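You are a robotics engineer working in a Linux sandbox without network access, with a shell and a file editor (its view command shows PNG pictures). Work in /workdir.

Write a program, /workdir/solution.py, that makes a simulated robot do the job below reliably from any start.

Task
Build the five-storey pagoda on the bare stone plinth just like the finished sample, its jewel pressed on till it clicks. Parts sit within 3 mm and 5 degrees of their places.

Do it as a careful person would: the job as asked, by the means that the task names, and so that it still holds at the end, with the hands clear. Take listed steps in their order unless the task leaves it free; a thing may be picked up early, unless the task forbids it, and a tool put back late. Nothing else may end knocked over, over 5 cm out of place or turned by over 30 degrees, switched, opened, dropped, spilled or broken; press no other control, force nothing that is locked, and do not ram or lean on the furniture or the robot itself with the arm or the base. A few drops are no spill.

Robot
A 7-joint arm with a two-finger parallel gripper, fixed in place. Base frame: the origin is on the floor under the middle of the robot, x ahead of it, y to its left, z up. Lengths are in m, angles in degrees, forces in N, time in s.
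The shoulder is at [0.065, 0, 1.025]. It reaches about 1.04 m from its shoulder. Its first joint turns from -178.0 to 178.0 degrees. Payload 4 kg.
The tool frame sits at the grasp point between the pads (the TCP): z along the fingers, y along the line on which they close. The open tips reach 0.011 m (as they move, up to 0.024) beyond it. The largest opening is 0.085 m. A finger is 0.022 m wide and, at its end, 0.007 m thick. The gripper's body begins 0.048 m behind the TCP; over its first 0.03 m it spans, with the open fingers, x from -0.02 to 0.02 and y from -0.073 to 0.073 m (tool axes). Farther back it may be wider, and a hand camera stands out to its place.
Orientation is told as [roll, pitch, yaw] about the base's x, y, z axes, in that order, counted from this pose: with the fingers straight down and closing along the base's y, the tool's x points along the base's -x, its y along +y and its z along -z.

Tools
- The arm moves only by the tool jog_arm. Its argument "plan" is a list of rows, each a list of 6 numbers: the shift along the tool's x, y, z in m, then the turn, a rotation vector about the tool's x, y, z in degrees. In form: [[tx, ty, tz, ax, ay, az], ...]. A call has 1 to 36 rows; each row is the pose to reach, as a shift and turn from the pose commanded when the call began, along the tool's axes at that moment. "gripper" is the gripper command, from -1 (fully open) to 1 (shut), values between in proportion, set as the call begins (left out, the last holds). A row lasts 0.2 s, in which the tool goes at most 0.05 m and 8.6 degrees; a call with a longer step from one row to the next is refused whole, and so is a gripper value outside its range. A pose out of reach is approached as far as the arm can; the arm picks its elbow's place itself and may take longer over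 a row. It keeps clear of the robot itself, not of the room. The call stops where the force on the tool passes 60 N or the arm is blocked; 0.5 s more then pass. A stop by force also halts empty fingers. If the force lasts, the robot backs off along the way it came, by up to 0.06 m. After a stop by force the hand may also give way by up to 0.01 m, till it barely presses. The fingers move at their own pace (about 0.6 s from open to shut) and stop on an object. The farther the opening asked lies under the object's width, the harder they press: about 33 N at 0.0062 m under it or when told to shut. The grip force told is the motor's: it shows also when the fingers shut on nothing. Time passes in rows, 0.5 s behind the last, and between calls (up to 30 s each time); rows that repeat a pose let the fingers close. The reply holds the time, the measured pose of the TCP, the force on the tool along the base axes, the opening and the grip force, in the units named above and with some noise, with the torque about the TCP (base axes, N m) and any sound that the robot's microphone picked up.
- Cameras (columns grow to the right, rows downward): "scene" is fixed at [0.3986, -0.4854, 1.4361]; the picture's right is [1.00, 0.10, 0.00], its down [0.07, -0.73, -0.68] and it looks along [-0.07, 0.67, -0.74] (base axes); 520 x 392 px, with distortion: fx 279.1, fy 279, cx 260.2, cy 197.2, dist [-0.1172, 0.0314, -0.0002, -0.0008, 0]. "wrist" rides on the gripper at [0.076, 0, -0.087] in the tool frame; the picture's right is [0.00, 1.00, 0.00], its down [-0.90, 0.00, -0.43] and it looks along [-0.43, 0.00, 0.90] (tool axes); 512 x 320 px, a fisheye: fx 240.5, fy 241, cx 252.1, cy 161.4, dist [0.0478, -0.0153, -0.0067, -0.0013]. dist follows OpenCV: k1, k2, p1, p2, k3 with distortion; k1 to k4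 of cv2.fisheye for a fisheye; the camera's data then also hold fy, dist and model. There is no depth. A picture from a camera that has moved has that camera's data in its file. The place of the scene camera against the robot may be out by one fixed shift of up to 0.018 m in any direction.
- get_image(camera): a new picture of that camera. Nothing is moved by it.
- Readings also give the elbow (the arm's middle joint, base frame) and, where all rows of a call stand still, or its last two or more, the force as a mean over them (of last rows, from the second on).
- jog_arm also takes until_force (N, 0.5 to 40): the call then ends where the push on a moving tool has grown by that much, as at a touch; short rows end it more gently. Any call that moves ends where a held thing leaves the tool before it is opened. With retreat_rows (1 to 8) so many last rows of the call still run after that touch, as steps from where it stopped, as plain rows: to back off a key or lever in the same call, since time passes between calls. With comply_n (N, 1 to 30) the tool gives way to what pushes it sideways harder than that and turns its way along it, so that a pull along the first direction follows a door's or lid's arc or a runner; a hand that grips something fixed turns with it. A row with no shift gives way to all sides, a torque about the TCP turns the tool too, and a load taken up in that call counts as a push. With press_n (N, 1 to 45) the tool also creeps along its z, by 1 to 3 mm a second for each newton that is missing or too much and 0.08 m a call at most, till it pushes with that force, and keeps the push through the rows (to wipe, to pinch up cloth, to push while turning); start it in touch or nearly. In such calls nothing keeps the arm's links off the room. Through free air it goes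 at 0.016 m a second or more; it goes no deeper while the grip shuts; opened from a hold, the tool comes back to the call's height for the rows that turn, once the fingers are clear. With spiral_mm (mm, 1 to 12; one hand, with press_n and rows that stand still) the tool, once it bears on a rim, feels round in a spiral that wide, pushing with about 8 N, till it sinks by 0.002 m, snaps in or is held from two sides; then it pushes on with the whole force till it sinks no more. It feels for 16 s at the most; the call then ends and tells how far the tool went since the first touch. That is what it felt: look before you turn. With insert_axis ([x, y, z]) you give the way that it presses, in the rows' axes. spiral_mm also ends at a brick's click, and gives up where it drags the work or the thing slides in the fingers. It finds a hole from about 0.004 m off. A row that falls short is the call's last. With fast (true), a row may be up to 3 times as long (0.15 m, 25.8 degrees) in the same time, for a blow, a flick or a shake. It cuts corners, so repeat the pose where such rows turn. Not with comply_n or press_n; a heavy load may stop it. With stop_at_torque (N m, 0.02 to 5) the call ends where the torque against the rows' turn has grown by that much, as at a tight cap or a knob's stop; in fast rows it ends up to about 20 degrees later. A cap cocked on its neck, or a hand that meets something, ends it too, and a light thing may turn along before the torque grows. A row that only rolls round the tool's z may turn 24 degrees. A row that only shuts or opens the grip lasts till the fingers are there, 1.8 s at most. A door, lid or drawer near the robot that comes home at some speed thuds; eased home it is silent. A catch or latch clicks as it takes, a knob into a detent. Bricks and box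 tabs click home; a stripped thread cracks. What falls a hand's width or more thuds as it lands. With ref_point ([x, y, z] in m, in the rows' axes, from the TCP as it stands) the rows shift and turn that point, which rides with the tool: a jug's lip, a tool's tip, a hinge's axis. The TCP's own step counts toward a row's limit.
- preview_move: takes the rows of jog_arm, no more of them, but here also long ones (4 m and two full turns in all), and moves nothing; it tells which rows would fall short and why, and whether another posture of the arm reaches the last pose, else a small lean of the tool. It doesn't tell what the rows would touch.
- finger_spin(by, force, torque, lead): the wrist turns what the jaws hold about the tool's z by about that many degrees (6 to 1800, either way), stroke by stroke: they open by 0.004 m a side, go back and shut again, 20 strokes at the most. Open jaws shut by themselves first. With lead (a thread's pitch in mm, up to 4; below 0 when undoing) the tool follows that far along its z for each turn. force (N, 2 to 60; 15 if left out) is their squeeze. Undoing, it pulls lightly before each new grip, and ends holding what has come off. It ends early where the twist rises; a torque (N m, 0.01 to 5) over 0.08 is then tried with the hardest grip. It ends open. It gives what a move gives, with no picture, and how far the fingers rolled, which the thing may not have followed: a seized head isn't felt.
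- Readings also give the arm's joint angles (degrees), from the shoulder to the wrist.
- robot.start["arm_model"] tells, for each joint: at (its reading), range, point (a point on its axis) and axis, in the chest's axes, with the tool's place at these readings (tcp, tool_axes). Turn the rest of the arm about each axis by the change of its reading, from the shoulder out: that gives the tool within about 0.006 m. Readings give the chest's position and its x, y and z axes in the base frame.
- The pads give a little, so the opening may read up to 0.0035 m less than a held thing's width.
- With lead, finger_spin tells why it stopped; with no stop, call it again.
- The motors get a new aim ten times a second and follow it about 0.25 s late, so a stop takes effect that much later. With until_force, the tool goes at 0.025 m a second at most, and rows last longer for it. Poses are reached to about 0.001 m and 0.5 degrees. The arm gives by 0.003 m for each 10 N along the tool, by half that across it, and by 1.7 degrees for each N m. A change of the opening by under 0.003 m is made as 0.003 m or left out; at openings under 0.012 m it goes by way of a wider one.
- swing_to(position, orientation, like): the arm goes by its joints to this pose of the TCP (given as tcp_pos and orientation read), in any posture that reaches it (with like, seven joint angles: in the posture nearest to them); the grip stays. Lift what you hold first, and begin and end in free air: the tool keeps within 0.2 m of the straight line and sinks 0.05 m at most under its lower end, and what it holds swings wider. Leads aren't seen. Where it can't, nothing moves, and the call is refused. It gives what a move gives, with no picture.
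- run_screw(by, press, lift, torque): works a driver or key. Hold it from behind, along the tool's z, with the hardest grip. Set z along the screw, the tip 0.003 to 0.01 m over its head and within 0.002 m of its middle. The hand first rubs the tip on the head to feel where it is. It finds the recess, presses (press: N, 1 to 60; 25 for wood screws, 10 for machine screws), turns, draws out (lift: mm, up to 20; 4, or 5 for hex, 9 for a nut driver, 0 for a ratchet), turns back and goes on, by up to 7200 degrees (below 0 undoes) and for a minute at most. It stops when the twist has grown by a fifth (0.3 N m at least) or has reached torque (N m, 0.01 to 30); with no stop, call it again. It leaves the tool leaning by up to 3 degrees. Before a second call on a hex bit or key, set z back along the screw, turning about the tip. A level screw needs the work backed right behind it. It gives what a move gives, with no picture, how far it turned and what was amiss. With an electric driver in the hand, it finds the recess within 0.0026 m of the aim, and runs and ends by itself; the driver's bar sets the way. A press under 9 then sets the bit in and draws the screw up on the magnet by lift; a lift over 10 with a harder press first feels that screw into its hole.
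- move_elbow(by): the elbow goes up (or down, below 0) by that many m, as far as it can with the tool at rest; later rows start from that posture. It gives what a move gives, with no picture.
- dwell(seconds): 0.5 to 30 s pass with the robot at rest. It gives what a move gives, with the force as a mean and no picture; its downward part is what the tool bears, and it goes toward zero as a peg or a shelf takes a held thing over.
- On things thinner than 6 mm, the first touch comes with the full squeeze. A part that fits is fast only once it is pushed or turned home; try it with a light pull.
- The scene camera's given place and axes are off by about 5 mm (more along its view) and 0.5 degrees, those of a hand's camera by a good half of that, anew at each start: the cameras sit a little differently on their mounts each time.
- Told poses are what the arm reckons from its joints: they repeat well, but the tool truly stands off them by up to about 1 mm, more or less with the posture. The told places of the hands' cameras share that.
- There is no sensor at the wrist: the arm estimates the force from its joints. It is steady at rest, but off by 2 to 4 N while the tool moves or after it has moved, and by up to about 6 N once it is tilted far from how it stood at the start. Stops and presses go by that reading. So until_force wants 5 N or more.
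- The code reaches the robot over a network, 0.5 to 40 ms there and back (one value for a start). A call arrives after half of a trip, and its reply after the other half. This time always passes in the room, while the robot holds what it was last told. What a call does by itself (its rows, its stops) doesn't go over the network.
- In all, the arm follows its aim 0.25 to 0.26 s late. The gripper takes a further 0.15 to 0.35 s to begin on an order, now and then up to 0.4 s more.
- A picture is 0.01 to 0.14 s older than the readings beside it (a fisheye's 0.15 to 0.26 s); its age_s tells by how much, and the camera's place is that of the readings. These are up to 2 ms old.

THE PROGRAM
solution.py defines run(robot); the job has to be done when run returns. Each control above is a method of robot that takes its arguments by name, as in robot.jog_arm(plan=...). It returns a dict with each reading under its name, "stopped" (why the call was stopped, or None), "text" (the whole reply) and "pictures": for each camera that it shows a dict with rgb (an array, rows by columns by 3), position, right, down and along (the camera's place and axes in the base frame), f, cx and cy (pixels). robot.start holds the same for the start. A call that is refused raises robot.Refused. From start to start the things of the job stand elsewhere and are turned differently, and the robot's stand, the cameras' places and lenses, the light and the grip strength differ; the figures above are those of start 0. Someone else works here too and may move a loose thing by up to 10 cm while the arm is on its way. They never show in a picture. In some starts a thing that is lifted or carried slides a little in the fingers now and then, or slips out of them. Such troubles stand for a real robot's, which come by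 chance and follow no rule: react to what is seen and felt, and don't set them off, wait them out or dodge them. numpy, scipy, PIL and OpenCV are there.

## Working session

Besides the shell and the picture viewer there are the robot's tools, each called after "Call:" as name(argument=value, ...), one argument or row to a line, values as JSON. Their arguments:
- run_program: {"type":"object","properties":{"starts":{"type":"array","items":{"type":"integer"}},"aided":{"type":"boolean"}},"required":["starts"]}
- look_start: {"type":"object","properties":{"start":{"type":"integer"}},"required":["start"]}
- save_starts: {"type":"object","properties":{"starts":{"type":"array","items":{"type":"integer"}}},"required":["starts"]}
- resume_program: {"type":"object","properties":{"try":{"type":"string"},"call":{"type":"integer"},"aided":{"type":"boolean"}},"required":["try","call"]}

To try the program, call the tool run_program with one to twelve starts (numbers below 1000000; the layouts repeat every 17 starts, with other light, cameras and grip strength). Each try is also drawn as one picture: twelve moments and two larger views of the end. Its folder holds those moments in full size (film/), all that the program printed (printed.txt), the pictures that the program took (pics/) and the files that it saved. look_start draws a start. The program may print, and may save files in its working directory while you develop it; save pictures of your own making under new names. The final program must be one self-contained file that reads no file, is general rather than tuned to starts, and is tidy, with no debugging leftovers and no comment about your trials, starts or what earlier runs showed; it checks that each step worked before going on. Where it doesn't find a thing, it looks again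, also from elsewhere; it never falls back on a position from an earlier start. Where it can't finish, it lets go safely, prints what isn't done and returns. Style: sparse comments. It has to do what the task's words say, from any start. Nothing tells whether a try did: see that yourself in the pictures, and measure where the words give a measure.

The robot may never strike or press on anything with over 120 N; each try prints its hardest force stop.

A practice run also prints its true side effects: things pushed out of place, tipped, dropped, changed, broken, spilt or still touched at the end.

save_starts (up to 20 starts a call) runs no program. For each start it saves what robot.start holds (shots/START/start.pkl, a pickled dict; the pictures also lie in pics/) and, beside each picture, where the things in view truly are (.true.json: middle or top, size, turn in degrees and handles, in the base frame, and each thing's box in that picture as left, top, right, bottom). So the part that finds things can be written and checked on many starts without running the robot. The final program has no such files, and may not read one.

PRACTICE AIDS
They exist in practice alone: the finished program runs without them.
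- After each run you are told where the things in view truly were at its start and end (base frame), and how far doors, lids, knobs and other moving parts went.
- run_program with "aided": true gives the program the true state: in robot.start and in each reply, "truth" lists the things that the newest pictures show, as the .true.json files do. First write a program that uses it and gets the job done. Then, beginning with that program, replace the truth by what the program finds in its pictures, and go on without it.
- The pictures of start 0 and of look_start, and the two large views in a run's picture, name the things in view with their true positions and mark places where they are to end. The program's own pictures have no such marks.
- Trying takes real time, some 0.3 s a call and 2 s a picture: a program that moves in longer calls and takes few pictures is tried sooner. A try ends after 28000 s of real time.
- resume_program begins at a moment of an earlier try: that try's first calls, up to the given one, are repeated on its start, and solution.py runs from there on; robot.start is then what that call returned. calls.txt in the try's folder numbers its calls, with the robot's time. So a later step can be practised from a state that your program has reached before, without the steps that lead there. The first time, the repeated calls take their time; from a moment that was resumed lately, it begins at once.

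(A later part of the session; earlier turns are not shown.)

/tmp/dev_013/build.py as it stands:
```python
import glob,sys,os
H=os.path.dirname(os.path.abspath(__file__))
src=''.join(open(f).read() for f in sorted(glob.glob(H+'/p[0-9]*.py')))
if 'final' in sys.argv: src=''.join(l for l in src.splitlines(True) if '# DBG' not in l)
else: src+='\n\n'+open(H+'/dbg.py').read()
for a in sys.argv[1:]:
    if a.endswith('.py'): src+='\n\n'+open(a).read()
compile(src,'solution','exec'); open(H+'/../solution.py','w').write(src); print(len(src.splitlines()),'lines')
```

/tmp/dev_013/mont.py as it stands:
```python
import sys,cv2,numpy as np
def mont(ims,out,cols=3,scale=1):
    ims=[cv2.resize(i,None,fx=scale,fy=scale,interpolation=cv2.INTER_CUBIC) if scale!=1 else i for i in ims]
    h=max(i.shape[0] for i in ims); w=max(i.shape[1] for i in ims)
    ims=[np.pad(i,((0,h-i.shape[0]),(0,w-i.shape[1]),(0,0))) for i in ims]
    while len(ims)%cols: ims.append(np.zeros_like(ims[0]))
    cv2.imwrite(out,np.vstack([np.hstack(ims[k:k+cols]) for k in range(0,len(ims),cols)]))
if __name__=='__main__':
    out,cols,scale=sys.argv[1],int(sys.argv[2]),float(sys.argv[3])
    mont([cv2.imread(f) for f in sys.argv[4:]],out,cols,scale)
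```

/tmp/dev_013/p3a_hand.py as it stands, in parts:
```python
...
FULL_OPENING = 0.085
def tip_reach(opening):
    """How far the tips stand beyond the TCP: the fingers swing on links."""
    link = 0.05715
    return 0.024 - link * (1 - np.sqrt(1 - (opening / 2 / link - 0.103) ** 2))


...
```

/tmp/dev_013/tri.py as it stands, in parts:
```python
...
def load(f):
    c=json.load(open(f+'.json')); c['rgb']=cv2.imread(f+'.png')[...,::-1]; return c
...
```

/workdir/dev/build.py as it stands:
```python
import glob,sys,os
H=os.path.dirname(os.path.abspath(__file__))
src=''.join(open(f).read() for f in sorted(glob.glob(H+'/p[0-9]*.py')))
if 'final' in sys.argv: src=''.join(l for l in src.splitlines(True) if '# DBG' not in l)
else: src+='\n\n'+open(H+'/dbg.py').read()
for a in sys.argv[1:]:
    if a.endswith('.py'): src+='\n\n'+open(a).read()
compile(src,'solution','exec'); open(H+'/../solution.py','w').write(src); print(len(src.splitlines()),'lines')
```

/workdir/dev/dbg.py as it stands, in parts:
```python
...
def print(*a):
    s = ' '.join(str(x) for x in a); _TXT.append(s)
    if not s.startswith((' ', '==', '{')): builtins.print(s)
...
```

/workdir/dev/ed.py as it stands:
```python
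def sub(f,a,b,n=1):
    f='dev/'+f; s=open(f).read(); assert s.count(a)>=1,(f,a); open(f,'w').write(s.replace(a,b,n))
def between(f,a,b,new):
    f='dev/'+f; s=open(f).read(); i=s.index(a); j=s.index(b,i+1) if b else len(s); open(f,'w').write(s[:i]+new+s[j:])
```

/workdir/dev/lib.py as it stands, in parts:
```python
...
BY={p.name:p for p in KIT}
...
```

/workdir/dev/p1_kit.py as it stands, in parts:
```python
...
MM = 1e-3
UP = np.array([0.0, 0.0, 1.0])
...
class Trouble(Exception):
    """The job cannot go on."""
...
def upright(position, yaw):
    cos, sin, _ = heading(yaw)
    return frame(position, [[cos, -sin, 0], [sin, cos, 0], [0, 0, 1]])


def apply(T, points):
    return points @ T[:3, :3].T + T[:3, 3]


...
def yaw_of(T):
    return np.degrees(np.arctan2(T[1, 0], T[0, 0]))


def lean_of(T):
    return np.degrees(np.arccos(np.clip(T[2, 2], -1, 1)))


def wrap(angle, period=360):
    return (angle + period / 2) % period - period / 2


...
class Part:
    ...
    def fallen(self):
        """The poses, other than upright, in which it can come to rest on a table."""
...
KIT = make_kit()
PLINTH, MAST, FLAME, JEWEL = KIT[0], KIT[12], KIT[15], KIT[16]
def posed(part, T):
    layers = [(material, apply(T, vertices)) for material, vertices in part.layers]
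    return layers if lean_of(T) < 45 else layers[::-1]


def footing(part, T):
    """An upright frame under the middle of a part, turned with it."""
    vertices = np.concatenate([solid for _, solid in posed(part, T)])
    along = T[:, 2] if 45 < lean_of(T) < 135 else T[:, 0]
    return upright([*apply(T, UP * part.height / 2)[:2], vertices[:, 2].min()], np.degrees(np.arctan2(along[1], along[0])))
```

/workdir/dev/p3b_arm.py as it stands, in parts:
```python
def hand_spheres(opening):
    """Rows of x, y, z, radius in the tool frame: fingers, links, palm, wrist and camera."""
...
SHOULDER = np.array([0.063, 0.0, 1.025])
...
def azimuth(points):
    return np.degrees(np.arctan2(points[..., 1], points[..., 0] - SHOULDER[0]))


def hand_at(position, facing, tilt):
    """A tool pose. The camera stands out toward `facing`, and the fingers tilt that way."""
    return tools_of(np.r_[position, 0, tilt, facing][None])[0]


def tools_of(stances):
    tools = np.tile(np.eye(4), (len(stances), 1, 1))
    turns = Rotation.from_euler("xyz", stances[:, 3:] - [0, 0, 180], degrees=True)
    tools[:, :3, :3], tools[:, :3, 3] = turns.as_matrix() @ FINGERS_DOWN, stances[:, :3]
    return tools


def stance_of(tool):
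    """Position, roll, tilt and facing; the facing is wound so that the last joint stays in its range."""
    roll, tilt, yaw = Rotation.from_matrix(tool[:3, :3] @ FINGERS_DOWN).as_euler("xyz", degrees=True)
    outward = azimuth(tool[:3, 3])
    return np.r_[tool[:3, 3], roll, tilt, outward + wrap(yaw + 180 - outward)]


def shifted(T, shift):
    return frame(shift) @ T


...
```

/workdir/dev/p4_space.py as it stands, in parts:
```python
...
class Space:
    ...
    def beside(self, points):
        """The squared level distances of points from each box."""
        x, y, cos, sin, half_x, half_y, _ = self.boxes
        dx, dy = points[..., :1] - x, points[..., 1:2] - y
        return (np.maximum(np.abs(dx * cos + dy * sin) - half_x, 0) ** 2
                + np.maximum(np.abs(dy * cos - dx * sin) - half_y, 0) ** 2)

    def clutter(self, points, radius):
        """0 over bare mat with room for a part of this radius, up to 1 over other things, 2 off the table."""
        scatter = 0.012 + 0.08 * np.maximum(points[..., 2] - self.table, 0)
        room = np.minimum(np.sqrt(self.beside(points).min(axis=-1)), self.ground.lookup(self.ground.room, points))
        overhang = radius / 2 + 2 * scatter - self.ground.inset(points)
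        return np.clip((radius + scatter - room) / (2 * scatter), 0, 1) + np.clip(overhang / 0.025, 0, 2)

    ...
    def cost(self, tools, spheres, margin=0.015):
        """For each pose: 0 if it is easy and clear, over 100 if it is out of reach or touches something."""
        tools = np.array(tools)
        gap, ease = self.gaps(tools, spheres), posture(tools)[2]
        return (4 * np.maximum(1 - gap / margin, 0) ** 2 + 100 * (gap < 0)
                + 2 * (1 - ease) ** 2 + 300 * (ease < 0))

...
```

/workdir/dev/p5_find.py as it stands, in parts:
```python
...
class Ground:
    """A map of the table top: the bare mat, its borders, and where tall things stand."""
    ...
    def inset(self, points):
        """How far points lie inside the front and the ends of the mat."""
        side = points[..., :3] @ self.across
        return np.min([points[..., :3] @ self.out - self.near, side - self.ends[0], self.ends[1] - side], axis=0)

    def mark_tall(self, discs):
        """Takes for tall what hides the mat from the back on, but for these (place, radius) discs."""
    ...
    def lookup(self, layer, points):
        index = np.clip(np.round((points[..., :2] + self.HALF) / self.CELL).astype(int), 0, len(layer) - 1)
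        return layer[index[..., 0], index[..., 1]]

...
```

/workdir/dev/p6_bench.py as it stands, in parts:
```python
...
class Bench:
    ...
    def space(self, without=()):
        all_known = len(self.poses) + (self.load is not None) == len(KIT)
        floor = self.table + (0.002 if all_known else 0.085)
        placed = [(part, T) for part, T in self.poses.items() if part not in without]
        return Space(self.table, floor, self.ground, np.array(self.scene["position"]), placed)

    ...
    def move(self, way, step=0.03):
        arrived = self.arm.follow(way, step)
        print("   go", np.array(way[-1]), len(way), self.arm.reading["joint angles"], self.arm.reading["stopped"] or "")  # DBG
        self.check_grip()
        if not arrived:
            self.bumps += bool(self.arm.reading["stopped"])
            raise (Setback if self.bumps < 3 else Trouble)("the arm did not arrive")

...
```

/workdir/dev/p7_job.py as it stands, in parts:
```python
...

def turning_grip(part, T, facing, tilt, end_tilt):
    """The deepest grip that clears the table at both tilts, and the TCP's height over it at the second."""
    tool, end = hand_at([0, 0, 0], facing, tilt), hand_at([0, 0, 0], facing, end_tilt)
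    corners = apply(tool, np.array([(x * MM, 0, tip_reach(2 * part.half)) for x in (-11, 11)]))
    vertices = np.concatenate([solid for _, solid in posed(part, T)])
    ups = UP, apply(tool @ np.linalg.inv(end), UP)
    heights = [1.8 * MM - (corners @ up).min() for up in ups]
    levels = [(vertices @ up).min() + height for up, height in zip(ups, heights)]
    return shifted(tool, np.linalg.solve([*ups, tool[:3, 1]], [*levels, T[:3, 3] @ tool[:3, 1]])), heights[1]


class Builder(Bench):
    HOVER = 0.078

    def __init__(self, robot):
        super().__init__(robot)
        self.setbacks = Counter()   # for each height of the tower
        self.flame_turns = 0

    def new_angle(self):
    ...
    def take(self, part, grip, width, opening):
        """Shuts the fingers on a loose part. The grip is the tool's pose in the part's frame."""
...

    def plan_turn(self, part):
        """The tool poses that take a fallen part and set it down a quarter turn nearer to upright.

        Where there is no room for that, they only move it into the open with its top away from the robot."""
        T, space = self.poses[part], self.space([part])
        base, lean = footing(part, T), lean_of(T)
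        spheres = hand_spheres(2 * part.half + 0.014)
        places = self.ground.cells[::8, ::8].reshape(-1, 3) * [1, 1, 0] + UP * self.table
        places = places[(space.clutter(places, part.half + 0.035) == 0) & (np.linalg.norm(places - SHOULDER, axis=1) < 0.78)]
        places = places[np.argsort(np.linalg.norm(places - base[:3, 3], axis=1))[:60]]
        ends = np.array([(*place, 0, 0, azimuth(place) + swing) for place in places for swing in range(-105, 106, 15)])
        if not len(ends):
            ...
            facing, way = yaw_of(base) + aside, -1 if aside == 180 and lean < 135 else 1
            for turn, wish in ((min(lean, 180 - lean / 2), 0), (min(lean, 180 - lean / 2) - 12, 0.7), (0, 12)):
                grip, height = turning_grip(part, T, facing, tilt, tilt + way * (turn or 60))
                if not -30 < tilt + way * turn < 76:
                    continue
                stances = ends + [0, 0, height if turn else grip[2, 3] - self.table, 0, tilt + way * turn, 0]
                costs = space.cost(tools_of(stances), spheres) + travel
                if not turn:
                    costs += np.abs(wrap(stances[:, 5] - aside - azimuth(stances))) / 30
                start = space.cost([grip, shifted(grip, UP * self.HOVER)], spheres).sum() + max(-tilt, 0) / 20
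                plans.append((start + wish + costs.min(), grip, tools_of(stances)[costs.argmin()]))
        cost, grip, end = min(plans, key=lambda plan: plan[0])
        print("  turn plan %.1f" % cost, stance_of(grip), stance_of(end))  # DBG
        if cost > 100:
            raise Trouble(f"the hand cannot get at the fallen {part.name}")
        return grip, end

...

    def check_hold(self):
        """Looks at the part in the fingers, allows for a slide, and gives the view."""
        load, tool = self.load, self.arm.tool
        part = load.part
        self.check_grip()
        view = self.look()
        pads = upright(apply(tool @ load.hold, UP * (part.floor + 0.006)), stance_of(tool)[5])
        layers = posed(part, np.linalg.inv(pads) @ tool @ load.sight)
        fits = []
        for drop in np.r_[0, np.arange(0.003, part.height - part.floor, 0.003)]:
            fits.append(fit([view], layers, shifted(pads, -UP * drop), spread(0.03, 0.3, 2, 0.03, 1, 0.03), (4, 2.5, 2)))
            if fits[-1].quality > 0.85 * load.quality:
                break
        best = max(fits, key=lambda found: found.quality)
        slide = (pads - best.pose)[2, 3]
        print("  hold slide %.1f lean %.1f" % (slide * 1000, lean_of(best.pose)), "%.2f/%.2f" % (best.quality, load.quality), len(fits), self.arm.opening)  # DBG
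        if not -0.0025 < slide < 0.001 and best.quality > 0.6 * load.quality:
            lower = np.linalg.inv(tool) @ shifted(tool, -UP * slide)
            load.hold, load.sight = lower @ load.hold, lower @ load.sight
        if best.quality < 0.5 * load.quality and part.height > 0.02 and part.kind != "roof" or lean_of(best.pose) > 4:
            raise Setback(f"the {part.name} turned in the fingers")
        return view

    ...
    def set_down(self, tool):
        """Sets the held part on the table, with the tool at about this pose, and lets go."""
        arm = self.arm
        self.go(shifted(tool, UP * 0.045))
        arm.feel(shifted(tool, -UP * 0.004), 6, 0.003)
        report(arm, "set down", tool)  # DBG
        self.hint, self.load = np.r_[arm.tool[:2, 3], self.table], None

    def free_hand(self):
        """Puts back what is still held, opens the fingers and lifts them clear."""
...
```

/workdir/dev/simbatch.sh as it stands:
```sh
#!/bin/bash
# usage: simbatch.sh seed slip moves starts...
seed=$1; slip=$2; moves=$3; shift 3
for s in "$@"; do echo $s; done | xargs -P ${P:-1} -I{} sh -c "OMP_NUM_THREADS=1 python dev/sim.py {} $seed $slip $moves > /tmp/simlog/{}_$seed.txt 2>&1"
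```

```bash
cd /workdir && python - <<'EOF'
import sys
sys.path.insert(0,'dev')
from ed import *
sub('p7_job.py','''                    costs += np.abs(wrap(stances[:, 5] - aside - azimuth(stances))) / 30
''','''                    costs += space.cost(tools_of(stances - [0, 0, 0, 0, tilt + 15, aside]), spheres)
''')
sub('p7_job.py','they only move it into the open with its top away from the robot.','they only move it to where it can be turned next time.')
EOF
cat > /tmp/t_turn.py <<'EOF'
# for fallen parts thrown at random over the layouts: how many plans till upright
import sys; sys.path.insert(0,'dev')
from lib import *
import lib, builtins
rng=np.random.default_rng(int(sys.argv[1]))
lib.print=lambda *a:None
stats=Counter()
for d in sorted(glob.glob('runs/025_start*')+glob.glob('runs/023_start[45678]')):
    S=pickle.load(open(d+'/snaps.pkl','rb'))
    if len(S)<16: continue
    snaps=[pickle.loads(v) for v in S.values()]
    for trial in range(5):
        s=snaps[rng.integers(len(snaps))]
        b=Builder.__new__(Builder); b.scene=s['scene']; b.table=s['table']; b.load=None
        g=Ground.__new__(Ground); vars(g).update(s['ground']); marks=np.arange(-g.HALF,g.HALF,g.CELL)
        g.cells=np.stack(np.meshgrid(marks,marks,[b.table],indexing='ij'),axis=-1)[:,:,0]
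        b.poses={BY[n]:T for n,T in s['poses'].items()}; g.mark_tall([(T[:3,3],p.radius) for p,T in b.poses.items()]); b.ground=g
        part=KIT[s['built']]
        if not part.fallen(): continue
        a,c=b.poses[part][:3,3],b.poses[PLINTH][:3,3]
        sp=b.space([part])
        for k in range(500):
            xy=a+(c-a)*rng.uniform(0,1)+np.r_[rng.normal(size=2)*0.03,0]; xy[2]=b.table
            if np.sqrt(sp.beside(xy[None]).min())>max(part.radius,part.height/2)+0.002 and g.inset(xy)>0.015 and g.lookup(g.room,xy)>0.03: break
        rests=part.fallen(); T=upright(xy,rng.uniform(0,360))@rests[rng.integers(len(rests))]
        b.poses[part]=T; leans=[round(lean_of(T))]
        try:
            while lean_of(b.poses[part])>45 and len(leans)<7:
                grip,end=b.plan_turn(part); T=end@np.linalg.inv(grip)@b.poses[part]
                base=footing(part,T); base[2,3]=b.table
                T=base@(rests[0] if 45<lean_of(T)<135 else rests[-1] if lean_of(T)>135 else np.eye(4))
                b.poses[part]=T; leans.append(round(lean_of(T)))
            res='ok' if leans[-1]<45 else 'LOOP'
        except Trouble as e: res='TROUBLE'
        stats[res]+=1
        builtins.print(d[5:],part.name,xy[:2].round(2),'gap %.3f'%np.sqrt(sp.beside(xy[None]).min()),leans,res)
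builtins.print(stats)
EOF
(python /tmp/t_turn.py 1 > /tmp/tt1.txt &  python /tmp/t_turn.py 2 > /tmp/tt2.txt; wait); cat /tmp/tt1.txt /tmp/tt2.txt | grep -v "0\] ok" ; cat /tmp/tt1.txt /tmp/tt2.txt | grep -o "\[[0-9, ]*\] ok" | sort | uniq -c
```

```text
023_start4 spire foot [0.55 0.31] gap 0.022 [90] TROUBLE
023_start6 lotus collar [0.49 0.31] gap 0.021 [90] TROUBLE
023_start6 nine-ring sleeve [0.49 0.51] gap 0.057 [90] TROUBLE
023_start6 spire foot [0.9  0.08] gap 0.403 [90] TROUBLE
023_start7 small storey [0.45 0.28] gap 0.050 [90] TROUBLE
025_start13 flame ornament [0.56 0.42] gap 0.021 [90] TROUBLE
025_start16 lotus collar [0.49 0.24] gap 0.024 [90] TROUBLE
Counter({'ok': 38, 'TROUBLE': 7})
023_start6 largest storey [0.29 0.42] gap 0.075 [90] TROUBLE
023_start6 largest storey [0.36 0.4 ] gap 0.053 [180] TROUBLE
Counter({'ok': 39, 'TROUBLE': 2})
     17 [180, 90, 0] ok
     16 [180, 90, 90, 0] ok
     27 [90, 0] ok
     11 [90, 90, 0] ok
      6 [98, 0] ok
```

```bash
cd /workdir && sed -i "s/except Trouble as e: res='TROUBLE'/except Trouble as e: res='TROUBLE'; leans.append(str(e)+' yaw-az %.0f plinth %.3f'%(wrap(yaw_of(footing(part,b.poses[part]))-azimuth(xy)),np.linalg.norm((xy-c)[:2])))/" /tmp/t_turn.py; (python /tmp/t_turn.py 1 > /tmp/tt1.txt &  python /tmp/t_turn.py 2 > /tmp/tt2.txt; wait); cat /tmp/tt1.txt /tmp/tt2.txt | grep -v "0\] ok"
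```

```text
023_start4 spire foot [0.55 0.31] gap 0.022 [90, 'the hand cannot get at the fallen spire foot yaw-az 16 plinth 0.085'] TROUBLE
023_start6 lotus collar [0.49 0.31] gap 0.021 [90, 'the hand cannot get at the fallen lotus collar yaw-az -7 plinth 0.083'] TROUBLE
023_start6 nine-ring sleeve [0.49 0.51] gap 0.057 [90, 'the hand cannot get at the fallen nine-ring sleeve yaw-az -151 plinth 0.142'] TROUBLE
023_start6 spire foot [0.9  0.08] gap 0.403 [90, 'the hand cannot get at the fallen spire foot yaw-az -68 plinth 0.465'] TROUBLE
023_start7 small storey [0.45 0.28] gap 0.050 [90, 'the hand cannot get at the fallen small storey yaw-az 2 plinth 0.122'] TROUBLE
025_start13 flame ornament [0.56 0.42] gap 0.021 [90, 'the hand cannot get at the fallen flame ornament yaw-az -95 plinth 0.206'] TROUBLE
025_start16 lotus collar [0.49 0.24] gap 0.024 [90, 'the hand cannot get at the fallen lotus collar yaw-az -22 plinth 0.092'] TROUBLE
Counter({'ok': 38, 'TROUBLE': 7})
023_start6 largest storey [0.29 0.42] gap 0.075 [90, 'there is no room to stand the largest storey up yaw-az -139 plinth 0.247'] TROUBLE
023_start6 largest storey [0.36 0.4 ] gap 0.053 [180, 'there is no room to stand the largest storey up yaw-az -14 plinth 0.177'] TROUBLE
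Counter({'ok': 39, 'TROUBLE': 2})
```

```bash
cd /workdir && python - <<'EOF'
import sys
sys.path.insert(0,'dev')
from ed import *
between('p7_job.py','def turning_grip(','class Builder(Bench):','''def turning_grip(part, T, width, facing, tilt, end_tilt):
    """The deepest grip that clears the table at both tilts, and the TCP's height over it at the second."""
    tool, end = hand_at([0, 0, 0], facing, tilt), hand_at([0, 0, 0], facing, end_tilt)
    corners = apply(tool, np.array([(x * MM, 0, tip_reach(width)) for x in (-11, 11)]))
    vertices = np.concatenate([solid for _, solid in posed(part, T)])
    ups = UP, apply(tool @ np.linalg.inv(end), UP)
    heights = [1.8 * MM - (corners @ up).min() for up in ups]
    levels = [(vertices @ up).min() + height for up, height in zip(ups, heights)]
    middle = apply(T, UP * part.height / 2)
    return shifted(tool, np.linalg.solve([*ups, tool[:3, 1]], [*levels, middle @ tool[:3, 1]])), heights[1]


''')
between('p7_job.py','    def plan_turn(self, part):','    def check_hold(self):','''    def free_stances(self, part):
        """Stances over the bare mat near a part, and what speaks against each."""
        space, places = self.space([part]), self.ground.cells[::6, ::6].reshape(-1, 3) * [1, 1, 0] + UP * self.table
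        places = places[(space.clutter(places, part.half + 0.01) == 0) & (np.linalg.norm(places - SHOULDER, axis=1) < 0.78)]
        if not len(places):
            raise Trouble(f"there is no room to stand the {part.name} up")
        costs = 4 * np.linalg.norm(places - self.poses[part][:3, 3], axis=1) + 3 * space.clutter(places, part.half + 0.035)
        best, swings = np.argsort(costs)[:70], range(-105, 106, 15)
        stances = [(*place, 0, 0, azimuth(place) + swing) for place in places[best] for swing in swings]
        return np.array(stances), np.repeat(costs[best], len(swings))

    def plan_turn(self, part):
        """The width, and the tool poses that take a fallen part and set it down a quarter turn nearer to upright.

        Where there is no room for that, they only move it to where it can be turned next time."""
        T, space = self.poses[part], self.space([part])
        lean, (ends, wishes) = lean_of(T), self.free_stances(part)
        full_turn = min(lean, 180 - lean / 2)
        plans = []
        for aside, tilt in product(range(0, 360, 90), (-25, -15, -5, 10, 25, 40, 60, 70)):
            facing, way = yaw_of(footing(part, T)) + aside, -1 if aside == 180 and lean < 135 else 1
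            by_its_ends = aside % 180 and lean < 135
            width = part.height if by_its_ends else 2 * part.half
            spheres = hand_spheres(min(width + 0.014, FULL_OPENING))
            for turn, wish in [(0, 20)] if by_its_ends else [(full_turn, 0), (full_turn - 12, 0.7), (0, 12)]:
                grip, height = turning_grip(part, T, width, facing, tilt, tilt + way * (turn or 60))
                wish += space.cost([grip, shifted(grip, UP * self.HOVER)], spheres).sum() + max(-tilt, 0) / 20
                if not -30 < tilt + way * turn < 76 or wish > 100:
                    continue
                stances = ends + [0, 0, height if turn else grip[2, 3] - self.table, 0, tilt + way * turn, 0]
                costs = space.cost(tools_of(stances), spheres) + wishes + wish
                if not turn:
                    costs += space.cost(tools_of(stances - [0, 0, 0, 0, tilt + 15, aside]), spheres)
                plans.append((costs.min(), width, grip, tools_of(stances)[costs.argmin()]))
        plans = [plan for plan in plans if plan[0] < 100]
        if not plans:
            raise Trouble(f"the hand cannot get at the fallen {part.name}")
        print("  turn plan %.1f" % min(plan[0] for plan in plans), [stance_of(tool) for tool in min(plans, key=lambda plan: plan[0])[2:]])  # DBG
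        return min(plans, key=lambda plan: plan[0])[1:]

    def stand_up(self, part):
        width, grip, end = self.plan_turn(part)
        self.take(part, np.linalg.inv(self.poses[part]) @ grip, width, width + 0.014)
        self.move([stance_of(shifted(self.arm.tool, UP * 0.04))], 0.012)
        self.set_down(end)
        self.free_hand()

''')
EOF
sed -i 's/grip,end=b.plan_turn/w,grip,end=b.plan_turn/' /tmp/t_turn.py; cp /tmp/t_turn.py dev/t_turn.py; time (python /tmp/t_turn.py 1 > /tmp/tt1.txt &  python /tmp/t_turn.py 2 > /tmp/tt2.txt; wait); cat /tmp/tt1.txt /tmp/tt2.txt | grep -v "0\] ok";  cat /tmp/tt1.txt /tmp/tt2.txt | grep -o "\[[0-9, ]*\] ok" | sort | uniq -c
```

```text
023_start6 lotus collar [0.49 0.31] gap 0.021 [90, 'the hand cannot get at the fallen lotus collar yaw-az -7 plinth 0.083'] TROUBLE
Counter({'ok': 44, 'TROUBLE': 1})
Counter({'ok': 41})
     20 [180, 90, 0] ok
     14 [180, 90, 90, 0] ok
     28 [90, 0] ok
     17 [90, 90, 0] ok
      6 [98, 0] ok
real	0m58.795s
user	1m38.377s
sys	0m15.161s
```

```bash
cd /workdir && python dev/build.py && (P=2 dev/simbatch.sh 41 0.5 0.03 0 5; grep -h -E "RESULT|Stopped|BAD|Traceback" /tmp/simlog/{0,5}_41.txt)
```

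```text
1673 lines
   BAD hit t 507
RESULT 0 41 tower 17 clicked True off 0.7 t 1123 real 47
RESULT 5 41 tower 17 clicked True off 1.4 t 615 real 38
```

Call:
run_program(
  starts=[27,32,17,18,20,21,22,23,24,25],
)

```text
start 27: the program ran to its end; ended at 798 s after 450 calls; force stops 0; side effects: none; picture: runs/026_start27/film.png
truly, at the start (base frame, m): pagoda plinth middle [0.386, 0.313, 0.746], turned -47.0 degrees; largest storey middle [0.12, 0.466, 0.749], turned 6.0 degrees; largest roof middle [0.321, 0.458, 0.744], turned -49.0 degrees; large storey middle [0.504, 0.053, 0.745], turned -50.0 degrees; large roof middle [0.498, 0.229, 0.744], turned -42.0 degrees; medium storey middle [0.552, -0.034, 0.745], turned 39.0 degrees; medium roof middle [0.09, 0.605, 0.744], turned -89.0 degrees; small storey middle [-0.027, 0.633, 0.745], turned -29.0 degrees; small roof middle [0.19, 0.536, 0.744], turned 38.0 degrees; smallest storey middle [0.037, 0.503, 0.745], turned 130.0 degrees; smallest roof middle [0.705, -0.033, 0.744], turned 153.0 degrees; square spire foot middle [0.615, 0.147, 0.741], turned 166.0 degrees; spire mast middle [0.55, 0.098, 0.766], turned -162.0 degrees; lotus collar middle [0.313, 0.199, 0.735], turned 169.0 degrees; nine-ring sleeve middle [0.231, 0.258, 0.742], turned -94.0 degrees; flame ornament middle [0.281, 0.248, 0.738], turned -122.0 degrees
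truly, at the end (base frame, m): pagoda plinth middle [0.386, 0.313, 0.746], turned -47.0 degrees; largest roof middle [0.387, 0.314, 0.796], turned -47.0 degrees; large roof middle [0.386, 0.314, 0.837], turned 43.0 degrees; medium roof middle [0.387, 0.314, 0.878], turned -137.0 degrees; small storey middle [0.387, 0.314, 0.895], turned -47.0 degrees; small roof middle [0.387, 0.315, 0.919], turned 42.0 degrees; smallest storey middle [0.387, 0.315, 0.936], turned 43.0 degrees; smallest roof middle [0.387, 0.315, 0.96], turned -137.0 degrees; square spire foot middle [0.386, 0.315, 0.974], turned -137.0 degrees; spire mast middle [0.386, 0.315, 1.014], turned -134.0 degrees; lotus collar middle [0.386, 0.315, 0.996], turned -148.0 degrees; nine-ring sleeve middle [0.386, 0.315, 1.014], turned -112.0 degrees; flame ornament middle [0.386, 0.315, 1.034], turned 132.0 degrees; spire jewel middle [0.386, 0.315, 1.053], turned -121.0 degrees
calib [-1.46  2.63  2.59 -4.82 -5.82 -0.98 -1.34] rms 0.2420240122715655 71 sway 0.04219655073932235
Trying again: the medium storey is not where it was.
Trying again: the small roof slipped out.
The pagoda is built and its jewel has clicked home.

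start 32: the program ran to its end; ended at 724 s after 424 calls; force stops 0; side effects: none; picture: runs/026_start32/film.png
truly, at the start (base frame, m): pagoda plinth middle [0.443, 0.252, 0.746], turned -61.0 degrees; largest storey middle [0.238, 0.285, 0.749], turned 131.0 degrees; largest roof middle [0.336, 0.357, 0.744], turned -44.0 degrees; large storey middle [0.696, -0.194, 0.745], turned 158.0 degrees; large roof middle [0.566, 0.154, 0.744], turned -68.0 degrees; medium storey middle [0.608, -0.034, 0.745], turned 127.0 degrees; medium roof middle [0.11, 0.581, 0.744], turned 65.0 degrees; small storey middle [0.155, 0.368, 0.745], turned 107.0 degrees; small roof middle [0.24, 0.426, 0.744], turned 31.0 degrees; smallest storey middle [0.125, 0.437, 0.745], turned 0.0 degrees; smallest roof middle [0.69, 0.05, 0.744], turned -47.0 degrees; square spire foot middle [0.481, 0.029, 0.741], turned 99.0 degrees; spire mast middle [0.798, -0.072, 0.766], turned 47.0 degrees; lotus collar middle [0.395, 0.103, 0.735], turned -11.0 degrees; nine-ring sleeve middle [0.538, -0.057, 0.742], turned 171.0 degrees; flame ornament middle [0.15, 0.296, 0.738], turned 46.0 degrees
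truly, at the end (base frame, m): pagoda plinth middle [0.442, 0.252, 0.746], turned -62.0 degrees; largest roof middle [0.443, 0.252, 0.796], turned -61.0 degrees; large roof middle [0.444, 0.252, 0.837], turned -61.0 degrees; medium roof middle [0.444, 0.252, 0.878], turned 28.0 degrees; small roof middle [0.443, 0.252, 0.919], turned 29.0 degrees; smallest roof middle [0.443, 0.251, 0.96], turned 29.0 degrees; square spire foot middle [0.443, 0.251, 0.974], turned 119.0 degrees; spire mast middle [0.443, 0.25, 1.014], turned 76.0 degrees; lotus collar middle [0.443, 0.25, 0.996], turned 3.0 degrees; nine-ring sleeve middle [0.443, 0.25, 1.014], turned -160.0 degrees; flame ornament middle [0.444, 0.25, 1.034], turned -60.0 degrees; spire jewel middle [0.443, 0.25, 1.053], turned 95.0 degrees
calib [ 2.25 -0.88  1.96 -0.6  -0.93 -2.96 -0.26] rms 0.27466623035531074 50 sway 0.046872974318430224
Trying again: the medium storey is not where it was.
The pagoda is built and its jewel has clicked home.

start 17: the program ran to its end; ended at 873 s after 509 calls; force stops 0; side effects: none; picture: runs/026_start17/film.png
truly, at the start (base frame, m): pagoda plinth middle [0.459, 0.412, 0.746], turned -58.0 degrees; largest storey middle [0.474, 0.601, 0.749], turned -63.0 degrees; largest roof middle [0.371, 0.534, 0.744], turned -44.0 degrees; large storey middle [0.594, 0.181, 0.745], turned 46.0 degrees; large roof middle [0.573, 0.311, 0.744], turned -30.0 degrees; medium storey middle [0.834, 0.079, 0.745], turned 104.0 degrees; medium roof middle [0.153, 0.74, 0.744], turned -70.0 degrees; small storey middle [0.264, 0.457, 0.745], turned 116.0 degrees; small roof middle [0.281, 0.649, 0.744], turned -176.0 degrees; smallest storey middle [0.229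, 0.57, 0.745], turned -155.0 degrees; smallest roof middle [0.739, 0.192, 0.744], turned -87.0 degrees; square spire foot middle [0.795, 0.017, 0.741], turned 135.0 degrees; spire mast middle [0.696, 0.033, 0.766], turned 162.0 degrees; lotus collar middle [0.635, 0.077, 0.735], turned 115.0 degrees; nine-ring sleeve middle [0.38, 0.325, 0.742], turned -24.0 degrees; flame ornament middle [0.314, 0.398, 0.738], turned 43.0 degrees
truly, at the end (base frame, m): pagoda plinth middle [0.432, 0.397, 0.746], turned -59.0 degrees; largest roof middle [0.432, 0.397, 0.796], turned -59.0 degrees; large roof middle [0.432, 0.397, 0.837], turned -59.0 degrees; medium roof middle [0.432, 0.397, 0.878], turned -149.0 degrees; small roof middle [0.432, 0.397, 0.919], turned 121.0 degrees; smallest storey middle [0.432, 0.397, 0.936], turned 121.0 degrees; smallest roof middle [0.432, 0.397, 0.96], turned -58.0 degrees; square spire foot middle [0.432, 0.397, 0.974], turned 122.0 degrees; spire mast middle [0.431, 0.397, 1.014], turned -152.0 degrees; lotus collar middle [0.431, 0.398, 0.996], turned 146.0 degrees; nine-ring sleeve middle [0.431, 0.398, 1.014], turned 82.0 degrees; flame ornament middle [0.431, 0.397, 1.034], turned -59.0 degrees; spire jewel middle [0.431, 0.397, 1.053], turned 27.0 degrees
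calib [ 0.34 -1.36 -1.67 -1.38 -2.84 -2.11 -1.12] rms 0.21892266449406678 73 sway 0.04369763026107186
Trying again: the largest storey slipped out.
Trying again: the top of the tower was not seen in its place.
Trying again: the plinth is not in its place.
Trying again: the smallest roof slipped out.
Trying again: the smallest roof slipped out.
Trying again: the smallest roof slipped out.
The pagoda is built and its jewel has clicked home.

start 18: the program ran to its end; ended at 742 s after 432 calls; force stops 0; side effects: none; picture: runs/026_start18/film.png
truly, at the start (base frame, m): pagoda plinth middle [0.507, 0.462, 0.746], turned -46.0 degrees; largest storey middle [0.371, 0.433, 0.749], turned -26.0 degrees; largest roof middle [0.411, 0.559, 0.744], turned -43.0 degrees; large storey middle [0.701, 0.306, 0.745], turned 158.0 degrees; large roof middle [0.794, 0.233, 0.744], turned -38.0 degrees; medium storey middle [0.594, 0.249, 0.745], turned -95.0 degrees; medium roof middle [0.198, 0.716, 0.744], turned -123.0 degrees; small storey middle [0.214, 0.563, 0.745], turned 99.0 degrees; small roof middle [0.28, 0.629, 0.744], turned -56.0 degrees; smallest storey middle [0.141, 0.642, 0.745], turned -17.0 degrees; smallest roof middle [0.887, 0.16, 0.744], turned -141.0 degrees; square spire foot middle [0.727, 0.159, 0.741], turned 123.0 degrees; spire mast middle [0.633, 0.332, 0.766], turned 100.0 degrees; lotus collar middle [0.457, 0.372, 0.735], turned 135.0 degrees; nine-ring sleeve middle [0.51, 0.29, 0.742], turned -102.0 degrees; flame ornament middle [0.27, 0.53, 0.738], turned 173.0 degrees
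truly, at the end (base frame, m): pagoda plinth middle [0.507, 0.462, 0.746], turned -46.0 degrees; largest storey middle [0.507, 0.462, 0.769], turned -45.0 degrees; largest roof middle [0.508, 0.462, 0.796], turned -46.0 degrees; large storey middle [0.508, 0.462, 0.814], turned -136.0 degrees; large roof middle [0.508, 0.461, 0.837], turned -45.0 degrees; medium storey middle [0.508, 0.461, 0.855], turned -46.0 degrees; medium roof middle [0.508, 0.462, 0.878], turned -136.0 degrees; small storey middle [0.508, 0.461, 0.895], turned 44.0 degrees; small roof middle [0.508, 0.461, 0.919], turned -46.0 degrees; smallest storey middle [0.508, 0.461, 0.936], turned -46.0 degrees; smallest roof middle [0.507, 0.461, 0.96], turned -136.0 degrees; square spire foot middle [0.508, 0.461, 0.974], turned 134.0 degrees; spire mast middle [0.508, 0.46, 1.014], turned 115.0 degrees; lotus collar middle [0.508, 0.46, 0.996], turned 89.0 degrees; nine-ring sleeve middle [0.507, 0.46, 1.014], turned -58.0 degrees; flame ornament middle [0.508, 0.46, 1.034], turned 134.0 degrees
calib [-0.41 -1.94 -0.51  2.16 -4.4  -1.64 -0.95] rms 0.2683226626107936 67 sway 0.05667829543413148
Trying again: the largest storey has something in the fingers' way.
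Trying again: the large storey slipped out.
The pagoda is built and its jewel has clicked home.

start 20: the program ran to its end; ended at 842 s after 477 calls; force stops 0; side effects: none; picture: runs/026_start20/film.png
truly, at the start (base frame, m): pagoda plinth middle [0.556, -0.044, 0.746], turned -93.0 degrees; largest storey middle [0.481, 0.109, 0.749], turned -106.0 degrees; largest roof middle [0.633, 0.102, 0.744], turned 5.0 degrees; large storey middle [0.446, -0.267, 0.745], turned 175.0 degrees; large roof middle [0.559, -0.186, 0.744], turned -175.0 degrees; medium storey middle [0.496, -0.501, 0.745], turned -96.0 degrees; medium roof middle [0.489, 0.465, 0.744], turned 26.0 degrees; small storey middle [0.409, -0.079, 0.745], turned -19.0 degrees; small roof middle [0.52, 0.253, 0.744], turned -57.0 degrees; smallest storey middle [0.396, 0.439, 0.745], turned 180.0 degrees; smallest roof middle [0.543, -0.326, 0.744], turned -47.0 degrees; square spire foot middle [0.419, -0.327, 0.741], turned 151.0 degrees; spire mast middle [0.436, -0.206, 0.766], turned -29.0 degrees; lotus collar middle [0.412, -0.147, 0.735], turned 149.0 degrees; nine-ring sleeve middle [0.384, -0.01, 0.742], turned -34.0 degrees; flame ornament middle [0.511, 0.338, 0.738], turned -49.0 degrees
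truly, at the end (base frame, m): pagoda plinth middle [0.554, -0.044, 0.746], turned -93.0 degrees; largest storey middle [0.554, -0.044, 0.769], turned 177.0 degrees; largest roof middle [0.554, -0.044, 0.796], turned -3.0 degrees; large roof middle [0.555, -0.044, 0.837], turned 177.0 degrees; medium storey middle [0.555, -0.044, 0.855], turned -93.0 degrees; medium roof middle [0.555, -0.044, 0.878], turned -3.0 degrees; small storey middle [0.556, -0.044, 0.895], turned -93.0 degrees; small roof middle [0.556, -0.044, 0.919], turned -93.0 degrees; smallest storey middle [0.556, -0.044, 0.936], turned 88.0 degrees; smallest roof middle [0.556, -0.044, 0.96], turned -3.0 degrees; square spire foot middle [0.556, -0.044, 0.974], turned 177.0 degrees; spire mast middle [0.555, -0.044, 1.014], turned -2.0 degrees; lotus collar middle [0.555, -0.044, 0.996], turned 176.0 degrees; nine-ring sleeve middle [0.556, -0.044, 1.014], turned -37.0 degrees; flame ornament middle [0.556, -0.045, 1.034], turned -93.0 degrees; spire jewel middle [0.555, -0.044, 1.053], turned 97.0 degrees
calib [ 0.3   1.76 -2.21  3.51  1.05 -3.42 -0.45] rms 0.22294347452743307 59 sway 0.04696766921676267
Trying again: the largest storey is not where it was.
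Trying again: the jewel slipped out.
Trying again: the jewel had fallen over.
The pagoda is built and its jewel has clicked home.

start 21: the program ran to its end; ended at 718 s after 410 calls; force stops 0; side effects: none; picture: runs/026_start21/film.png
truly, at the start (base frame, m): pagoda plinth middle [0.488, 0.361, 0.746], turned -45.0 degrees; largest storey middle [0.299, 0.385, 0.749], turned 2.0 degrees; largest roof middle [0.364, 0.48, 0.744], turned -40.0 degrees; large storey middle [0.409, 0.251, 0.745], turned 53.0 degrees; large roof middle [0.595, 0.278, 0.744], turned -33.0 degrees; medium storey middle [0.746, 0.09, 0.745], turned -109.0 degrees; medium roof middle [0.098, 0.628, 0.744], turned 84.0 degrees; small storey middle [0.223, 0.474, 0.745], turned 101.0 degrees; small roof middle [0.281, 0.567, 0.744], turned 136.0 degrees; smallest storey middle [0.428, 0.554, 0.745], turned 163.0 degrees; smallest roof middle [0.598, 0.087, 0.744], turned -42.0 degrees; square spire foot middle [0.87, 0.026, 0.741], turned -115.0 degrees; spire mast middle [0.632, 0.152, 0.766], turned -85.0 degrees; lotus collar middle [0.661, 0.219, 0.735], turned 175.0 degrees; nine-ring sleeve middle [0.503, 0.173, 0.742], turned -44.0 degrees; flame ornament middle [0.161, 0.459, 0.738], turned 48.0 degrees
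truly, at the end (base frame, m): pagoda plinth middle [0.488, 0.361, 0.746], turned -45.0 degrees; largest roof middle [0.487, 0.361, 0.796], turned -45.0 degrees; large roof middle [0.487, 0.361, 0.837], turned 45.0 degrees; medium roof middle [0.486, 0.361, 0.878], turned 45.0 degrees; small roof middle [0.486, 0.361, 0.919], turned 45.0 degrees; smallest storey middle [0.486, 0.361, 0.936], turned -135.0 degrees; smallest roof middle [0.486, 0.361, 0.96], turned -45.0 degrees; square spire foot middle [0.486, 0.361, 0.974], turned -45.0 degrees; spire mast middle [0.486, 0.361, 1.014], turned -56.0 degrees; lotus collar middle [0.486, 0.36, 0.996], turned -124.0 degrees; nine-ring sleeve middle [0.485, 0.361, 1.014], turned -14.0 degrees; flame ornament middle [0.485, 0.361, 1.034], turned -45.0 degrees; spire jewel middle [0.486, 0.361, 1.053], turned -125.0 degrees
calib [ 2.91 -1.01  4.49  0.38 -2.41 -0.68 -0.8 ] rms 0.2648930911050104 70 sway 0.05554426443054734
The pagoda is built and its jewel has clicked home.

start 22: the program ran to its end; ended at 690 s after 400 calls; force stops 0; side effects: none; picture: runs/026_start22/film.png
truly, at the start (base frame, m): pagoda plinth middle [0.452, 0.396, 0.746], turned -45.0 degrees; largest storey middle [0.197, 0.452, 0.749], turned 166.0 degrees; largest roof middle [0.333, 0.471, 0.744], turned 140.0 degrees; large storey middle [0.497, 0.154, 0.745], turned -61.0 degrees; large roof middle [0.542, 0.256, 0.744], turned 39.0 degrees; medium storey middle [0.636, 0.076, 0.745], turned -140.0 degrees; medium roof middle [0.148, 0.706, 0.744], turned -6.0 degrees; small storey middle [0.193, 0.573, 0.745], turned 81.0 degrees; small roof middle [0.265, 0.631, 0.744], turned 144.0 degrees; smallest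 storey middle [0.078, 0.613, 0.745], turned 137.0 degrees; smallest roof middle [0.686, 0.169, 0.744], turned -158.0 degrees; square spire foot middle [0.561, 0.085, 0.741], turned 7.0 degrees; spire mast middle [0.768, 0.123, 0.766], turned -6.0 degrees; lotus collar middle [0.67, 0.012, 0.735], turned 154.0 degrees; nine-ring sleeve middle [0.379, 0.571, 0.742], turned -122.0 degrees; flame ornament middle [0.27, 0.388, 0.738], turned -126.0 degrees
truly, at the end (base frame, m): pagoda plinth middle [0.452, 0.396, 0.746], turned -45.0 degrees; largest storey middle [0.452, 0.396, 0.769], turned 135.0 degrees; largest roof middle [0.452, 0.396, 0.796], turned 135.0 degrees; large storey middle [0.452, 0.397, 0.814], turned -45.0 degrees; large roof middle [0.452, 0.397, 0.837], turned 45.0 degrees; medium storey middle [0.452, 0.397, 0.855], turned -135.0 degrees; medium roof middle [0.452, 0.396, 0.878], turned -44.0 degrees; small storey middle [0.452, 0.397, 0.895], turned 46.0 degrees; small roof middle [0.452, 0.397, 0.919], turned 46.0 degrees; smallest storey middle [0.452, 0.397, 0.936], turned 136.0 degrees; smallest roof middle [0.452, 0.397, 0.96], turned -135.0 degrees; square spire foot middle [0.453, 0.397, 0.974], turned 45.0 degrees; spire mast middle [0.453, 0.397, 1.014], turned 25.0 degrees; lotus collar middle [0.453, 0.398, 0.996], turned -161.0 degrees; nine-ring sleeve middle [0.453, 0.397, 1.014], turned -137.0 degrees; flame ornament middle [0.453, 0.397, 1.034], turned -134.0 degrees
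calib [ 1.97 -1.71  5.15 -2.45 -1.4   1.84 -0.71] rms 0.23973039598426868 57 sway 0.029008489857692457
The pagoda is built and its jewel has clicked home.

start 23: the program ran to its end; ended at 746 s after 426 calls; force stops 0; side effects: none; picture: runs/026_start23/film.png
truly, at the start (base frame, m): pagoda plinth middle [0.534, 0.376, 0.746], turned -38.0 degrees; largest storey middle [0.289, 0.446, 0.749], turned 147.0 degrees; largest roof middle [0.422, 0.482, 0.744], turned -36.0 degrees; large storey middle [0.687, 0.058, 0.745], turned 165.0 degrees; large roof middle [0.658, 0.298, 0.744], turned -39.0 degrees; medium storey middle [0.553, 0.223, 0.745], turned 136.0 degrees; medium roof middle [0.117, 0.692, 0.744], turned 5.0 degrees; small storey middle [0.192, 0.517, 0.745], turned 51.0 degrees; small roof middle [0.322, 0.64, 0.744], turned 149.0 degrees; smallest storey middle [0.186, 0.62, 0.745], turned -129.0 degrees; smallest roof middle [0.713, 0.186, 0.744], turned -82.0 degrees; square spire foot middle [0.877, 0.088, 0.741], turned 65.0 degrees; spire mast middle [0.466, 0.255, 0.766], turned 153.0 degrees; lotus collar middle [0.446, 0.312, 0.735], turned -68.0 degrees; nine-ring sleeve middle [0.477, 0.554, 0.742], turned 74.0 degrees; flame ornament middle [0.248, 0.535, 0.738], turned 51.0 degrees
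truly, at the end (base frame, m): pagoda plinth middle [0.534, 0.376, 0.746], turned -38.0 degrees; largest roof middle [0.534, 0.376, 0.796], turned -38.0 degrees; large roof middle [0.534, 0.376, 0.837], turned -38.0 degrees; medium roof middle [0.534, 0.376, 0.878], turned -38.0 degrees; small roof middle [0.534, 0.377, 0.919], turned 142.0 degrees; smallest roof middle [0.534, 0.376, 0.96], turned -38.0 degrees; square spire foot middle [0.534, 0.376, 0.974], turned 142.0 degrees; spire mast middle [0.534, 0.376, 1.014], turned -169.0 degrees; lotus collar middle [0.535, 0.376, 0.996], turned -136.0 degrees; nine-ring sleeve middle [0.535, 0.375, 1.014], turned 96.0 degrees; flame ornament middle [0.534, 0.375, 1.034], turned -37.0 degrees; spire jewel middle [0.534, 0.376, 1.053], turned -119.0 degrees
calib [-1.78 -0.36 -4.84 -0.96  0.47 -0.53 -0.3 ] rms 0.3078940810595094 78 sway 0.05716683848737878
Trying again: the large storey is not where it was.
Trying again: the medium roof is not where it was.
The pagoda is built and its jewel has clicked home.

start 24: the program ran to its end; ended at 1016 s after 577 calls; force stops 0; side effects: none; picture: runs/026_start24/film.png
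truly, at the start (base frame, m): pagoda plinth middle [0.559, 0.344, 0.746], turned -57.0 degrees; largest storey middle [0.353, 0.405, 0.749], turned 59.0 degrees; largest roof middle [0.454, 0.471, 0.744], turned -53.0 degrees; large storey middle [0.618, 0.081, 0.745], turned -135.0 degrees; large roof middle [0.692, 0.254, 0.744], turned -37.0 degrees; medium storey middle [0.719, 0.12, 0.745], turned -144.0 degrees; medium roof middle [0.195, 0.558, 0.744], turned 101.0 degrees; small storey middle [0.461, 0.251, 0.745], turned -157.0 degrees; small roof middle [0.34, 0.525, 0.744], turned 138.0 degrees; smallest storey middle [0.241, 0.655, 0.745], turned -131.0 degrees; smallest roof middle [0.776, 0.18, 0.744], turned 134.0 degrees; square spire foot middle [0.559, 0.116, 0.741], turned 19.0 degrees; spire mast middle [0.835, 0.143, 0.766], turned -8.0 degrees; lotus collar middle [0.419, 0.338, 0.735], turned 177.0 degrees; nine-ring sleeve middle [0.287, 0.382, 0.742], turned 100.0 degrees; flame ornament middle [0.548, 0.2, 0.738], turned 118.0 degrees
truly, at the end (base frame, m): pagoda plinth middle [0.559, 0.344, 0.746], turned -57.0 degrees; largest roof middle [0.56, 0.344, 0.796], turned -57.0 degrees; large roof middle [0.56, 0.344, 0.837], turned 33.0 degrees; medium storey middle [0.561, 0.344, 0.855], turned -147.0 degrees; medium roof middle [0.561, 0.344, 0.878], turned 33.0 degrees; small storey middle [0.561, 0.344, 0.896], turned 123.0 degrees; small roof middle [0.561, 0.344, 0.919], turned 123.0 degrees; smallest storey middle [0.561, 0.344, 0.937], turned -147.0 degrees; smallest roof middle [0.561, 0.344, 0.96], turned 123.0 degrees; square spire foot middle [0.573, 0.201, 0.741], turned -37.0 degrees; spire mast middle [0.835, 0.143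, 0.766], turned -8.0 degrees; lotus collar middle [0.419, 0.338, 0.735], turned 177.0 degrees; nine-ring sleeve middle [0.287, 0.382, 0.742], turned 100.0 degrees; flame ornament middle [0.466, 0.232, 0.738], turned 159.0 degrees; spire jewel middle [0.378, 0.308, 0.739], turned 141.0 degrees
calib [-0.83 -1.92 -0.98  0.47 -1.71 -4.95 -0.99] rms 0.3031521961907077 60 sway 0.056555042315421446
Trying again: the spire foot slipped out.
Trying again: the spire foot is not where it was.
Trying again: the spire foot is not where it was.
Trying again: the spire foot did not go on.
Trying again: the spire foot is not where it was.
Trying again: the spire foot is not where it was.
Trying again: the spire foot is not where it was.
Trying again: the spire foot did not go on.
Trying again: the spire foot is not where it was.
Trying again: the spire foot is not where it was.
Trying again: the spire foot is not where it was.
Trying again: the spire foot did not go on.
Stopped: the spire foot is not where it was.
Not done: put on the spire foot, put on the mast, put on the lotus collar, put on the nine-ring sleeve, put on the flame ornament, put on the jewel, press the jewel home.

start 25: the program ran to its end; ended at 710 s after 404 calls; force stops 0; side effects: none; picture: runs/026_start25/film.png
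truly, at the start (base frame, m): pagoda plinth middle [0.489, 0.299, 0.746], turned -45.0 degrees; largest storey middle [0.261, 0.348, 0.749], turned 47.0 degrees; largest roof middle [0.371, 0.401, 0.744], turned -135.0 degrees; large storey middle [0.647, -0.079, 0.745], turned -63.0 degrees; large roof middle [0.572, 0.168, 0.744], turned -24.0 degrees; medium storey middle [0.792, -0.103, 0.745], turned 55.0 degrees; medium roof middle [0.129, 0.588, 0.744], turned 101.0 degrees; small storey middle [0.378, 0.259, 0.745], turned -173.0 degrees; small roof middle [0.289, 0.522, 0.744], turned -48.0 degrees; smallest storey middle [0.214, 0.423, 0.745], turned 160.0 degrees; smallest roof middle [0.705, 0.097, 0.744], turned 8.0 degrees; square spire foot middle [0.798, 0.028, 0.741], turned -115.0 degrees; spire mast middle [0.654, 0.02, 0.766], turned -155.0 degrees; lotus collar middle [0.429, 0.131, 0.735], turned 130.0 degrees; nine-ring sleeve middle [0.592, 0.048, 0.742], turned -178.0 degrees; flame ornament middle [0.286, 0.262, 0.738], turned -161.0 degrees
truly, at the end (base frame, m): pagoda plinth middle [0.489, 0.299, 0.746], turned -45.0 degrees; largest storey middle [0.489, 0.299, 0.769], turned -45.0 degrees; largest roof middle [0.489, 0.299, 0.796], turned -135.0 degrees; large storey middle [0.489, 0.299, 0.814], turned -46.0 degrees; large roof middle [0.489, 0.299, 0.837], turned 44.0 degrees; medium storey middle [0.489, 0.299, 0.855], turned 134.0 degrees; medium roof middle [0.489, 0.299, 0.878], turned 44.0 degrees; small storey middle [0.489, 0.299, 0.895], turned 134.0 degrees; small roof middle [0.489, 0.299, 0.919], turned -136.0 degrees; smallest storey middle [0.489, 0.299, 0.936], turned 135.0 degrees; smallest roof middle [0.489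, 0.299, 0.96], turned 44.0 degrees; square spire foot middle [0.489, 0.299, 0.974], turned -46.0 degrees; spire mast middle [0.488, 0.299, 1.014], turned -127.0 degrees; lotus collar middle [0.488, 0.299, 0.996], turned 145.0 degrees; nine-ring sleeve middle [0.488, 0.299, 1.014], turned -144.0 degrees; flame ornament middle [0.488, 0.299, 1.034], turned 134.0 degrees
calib [-1.    4.05  1.93 -0.58 -0.07 -3.16 -0.69] rms 0.26221998749425923 60 sway 0.04200232286423762
The pagoda is built and its jewel has clicked home.
```

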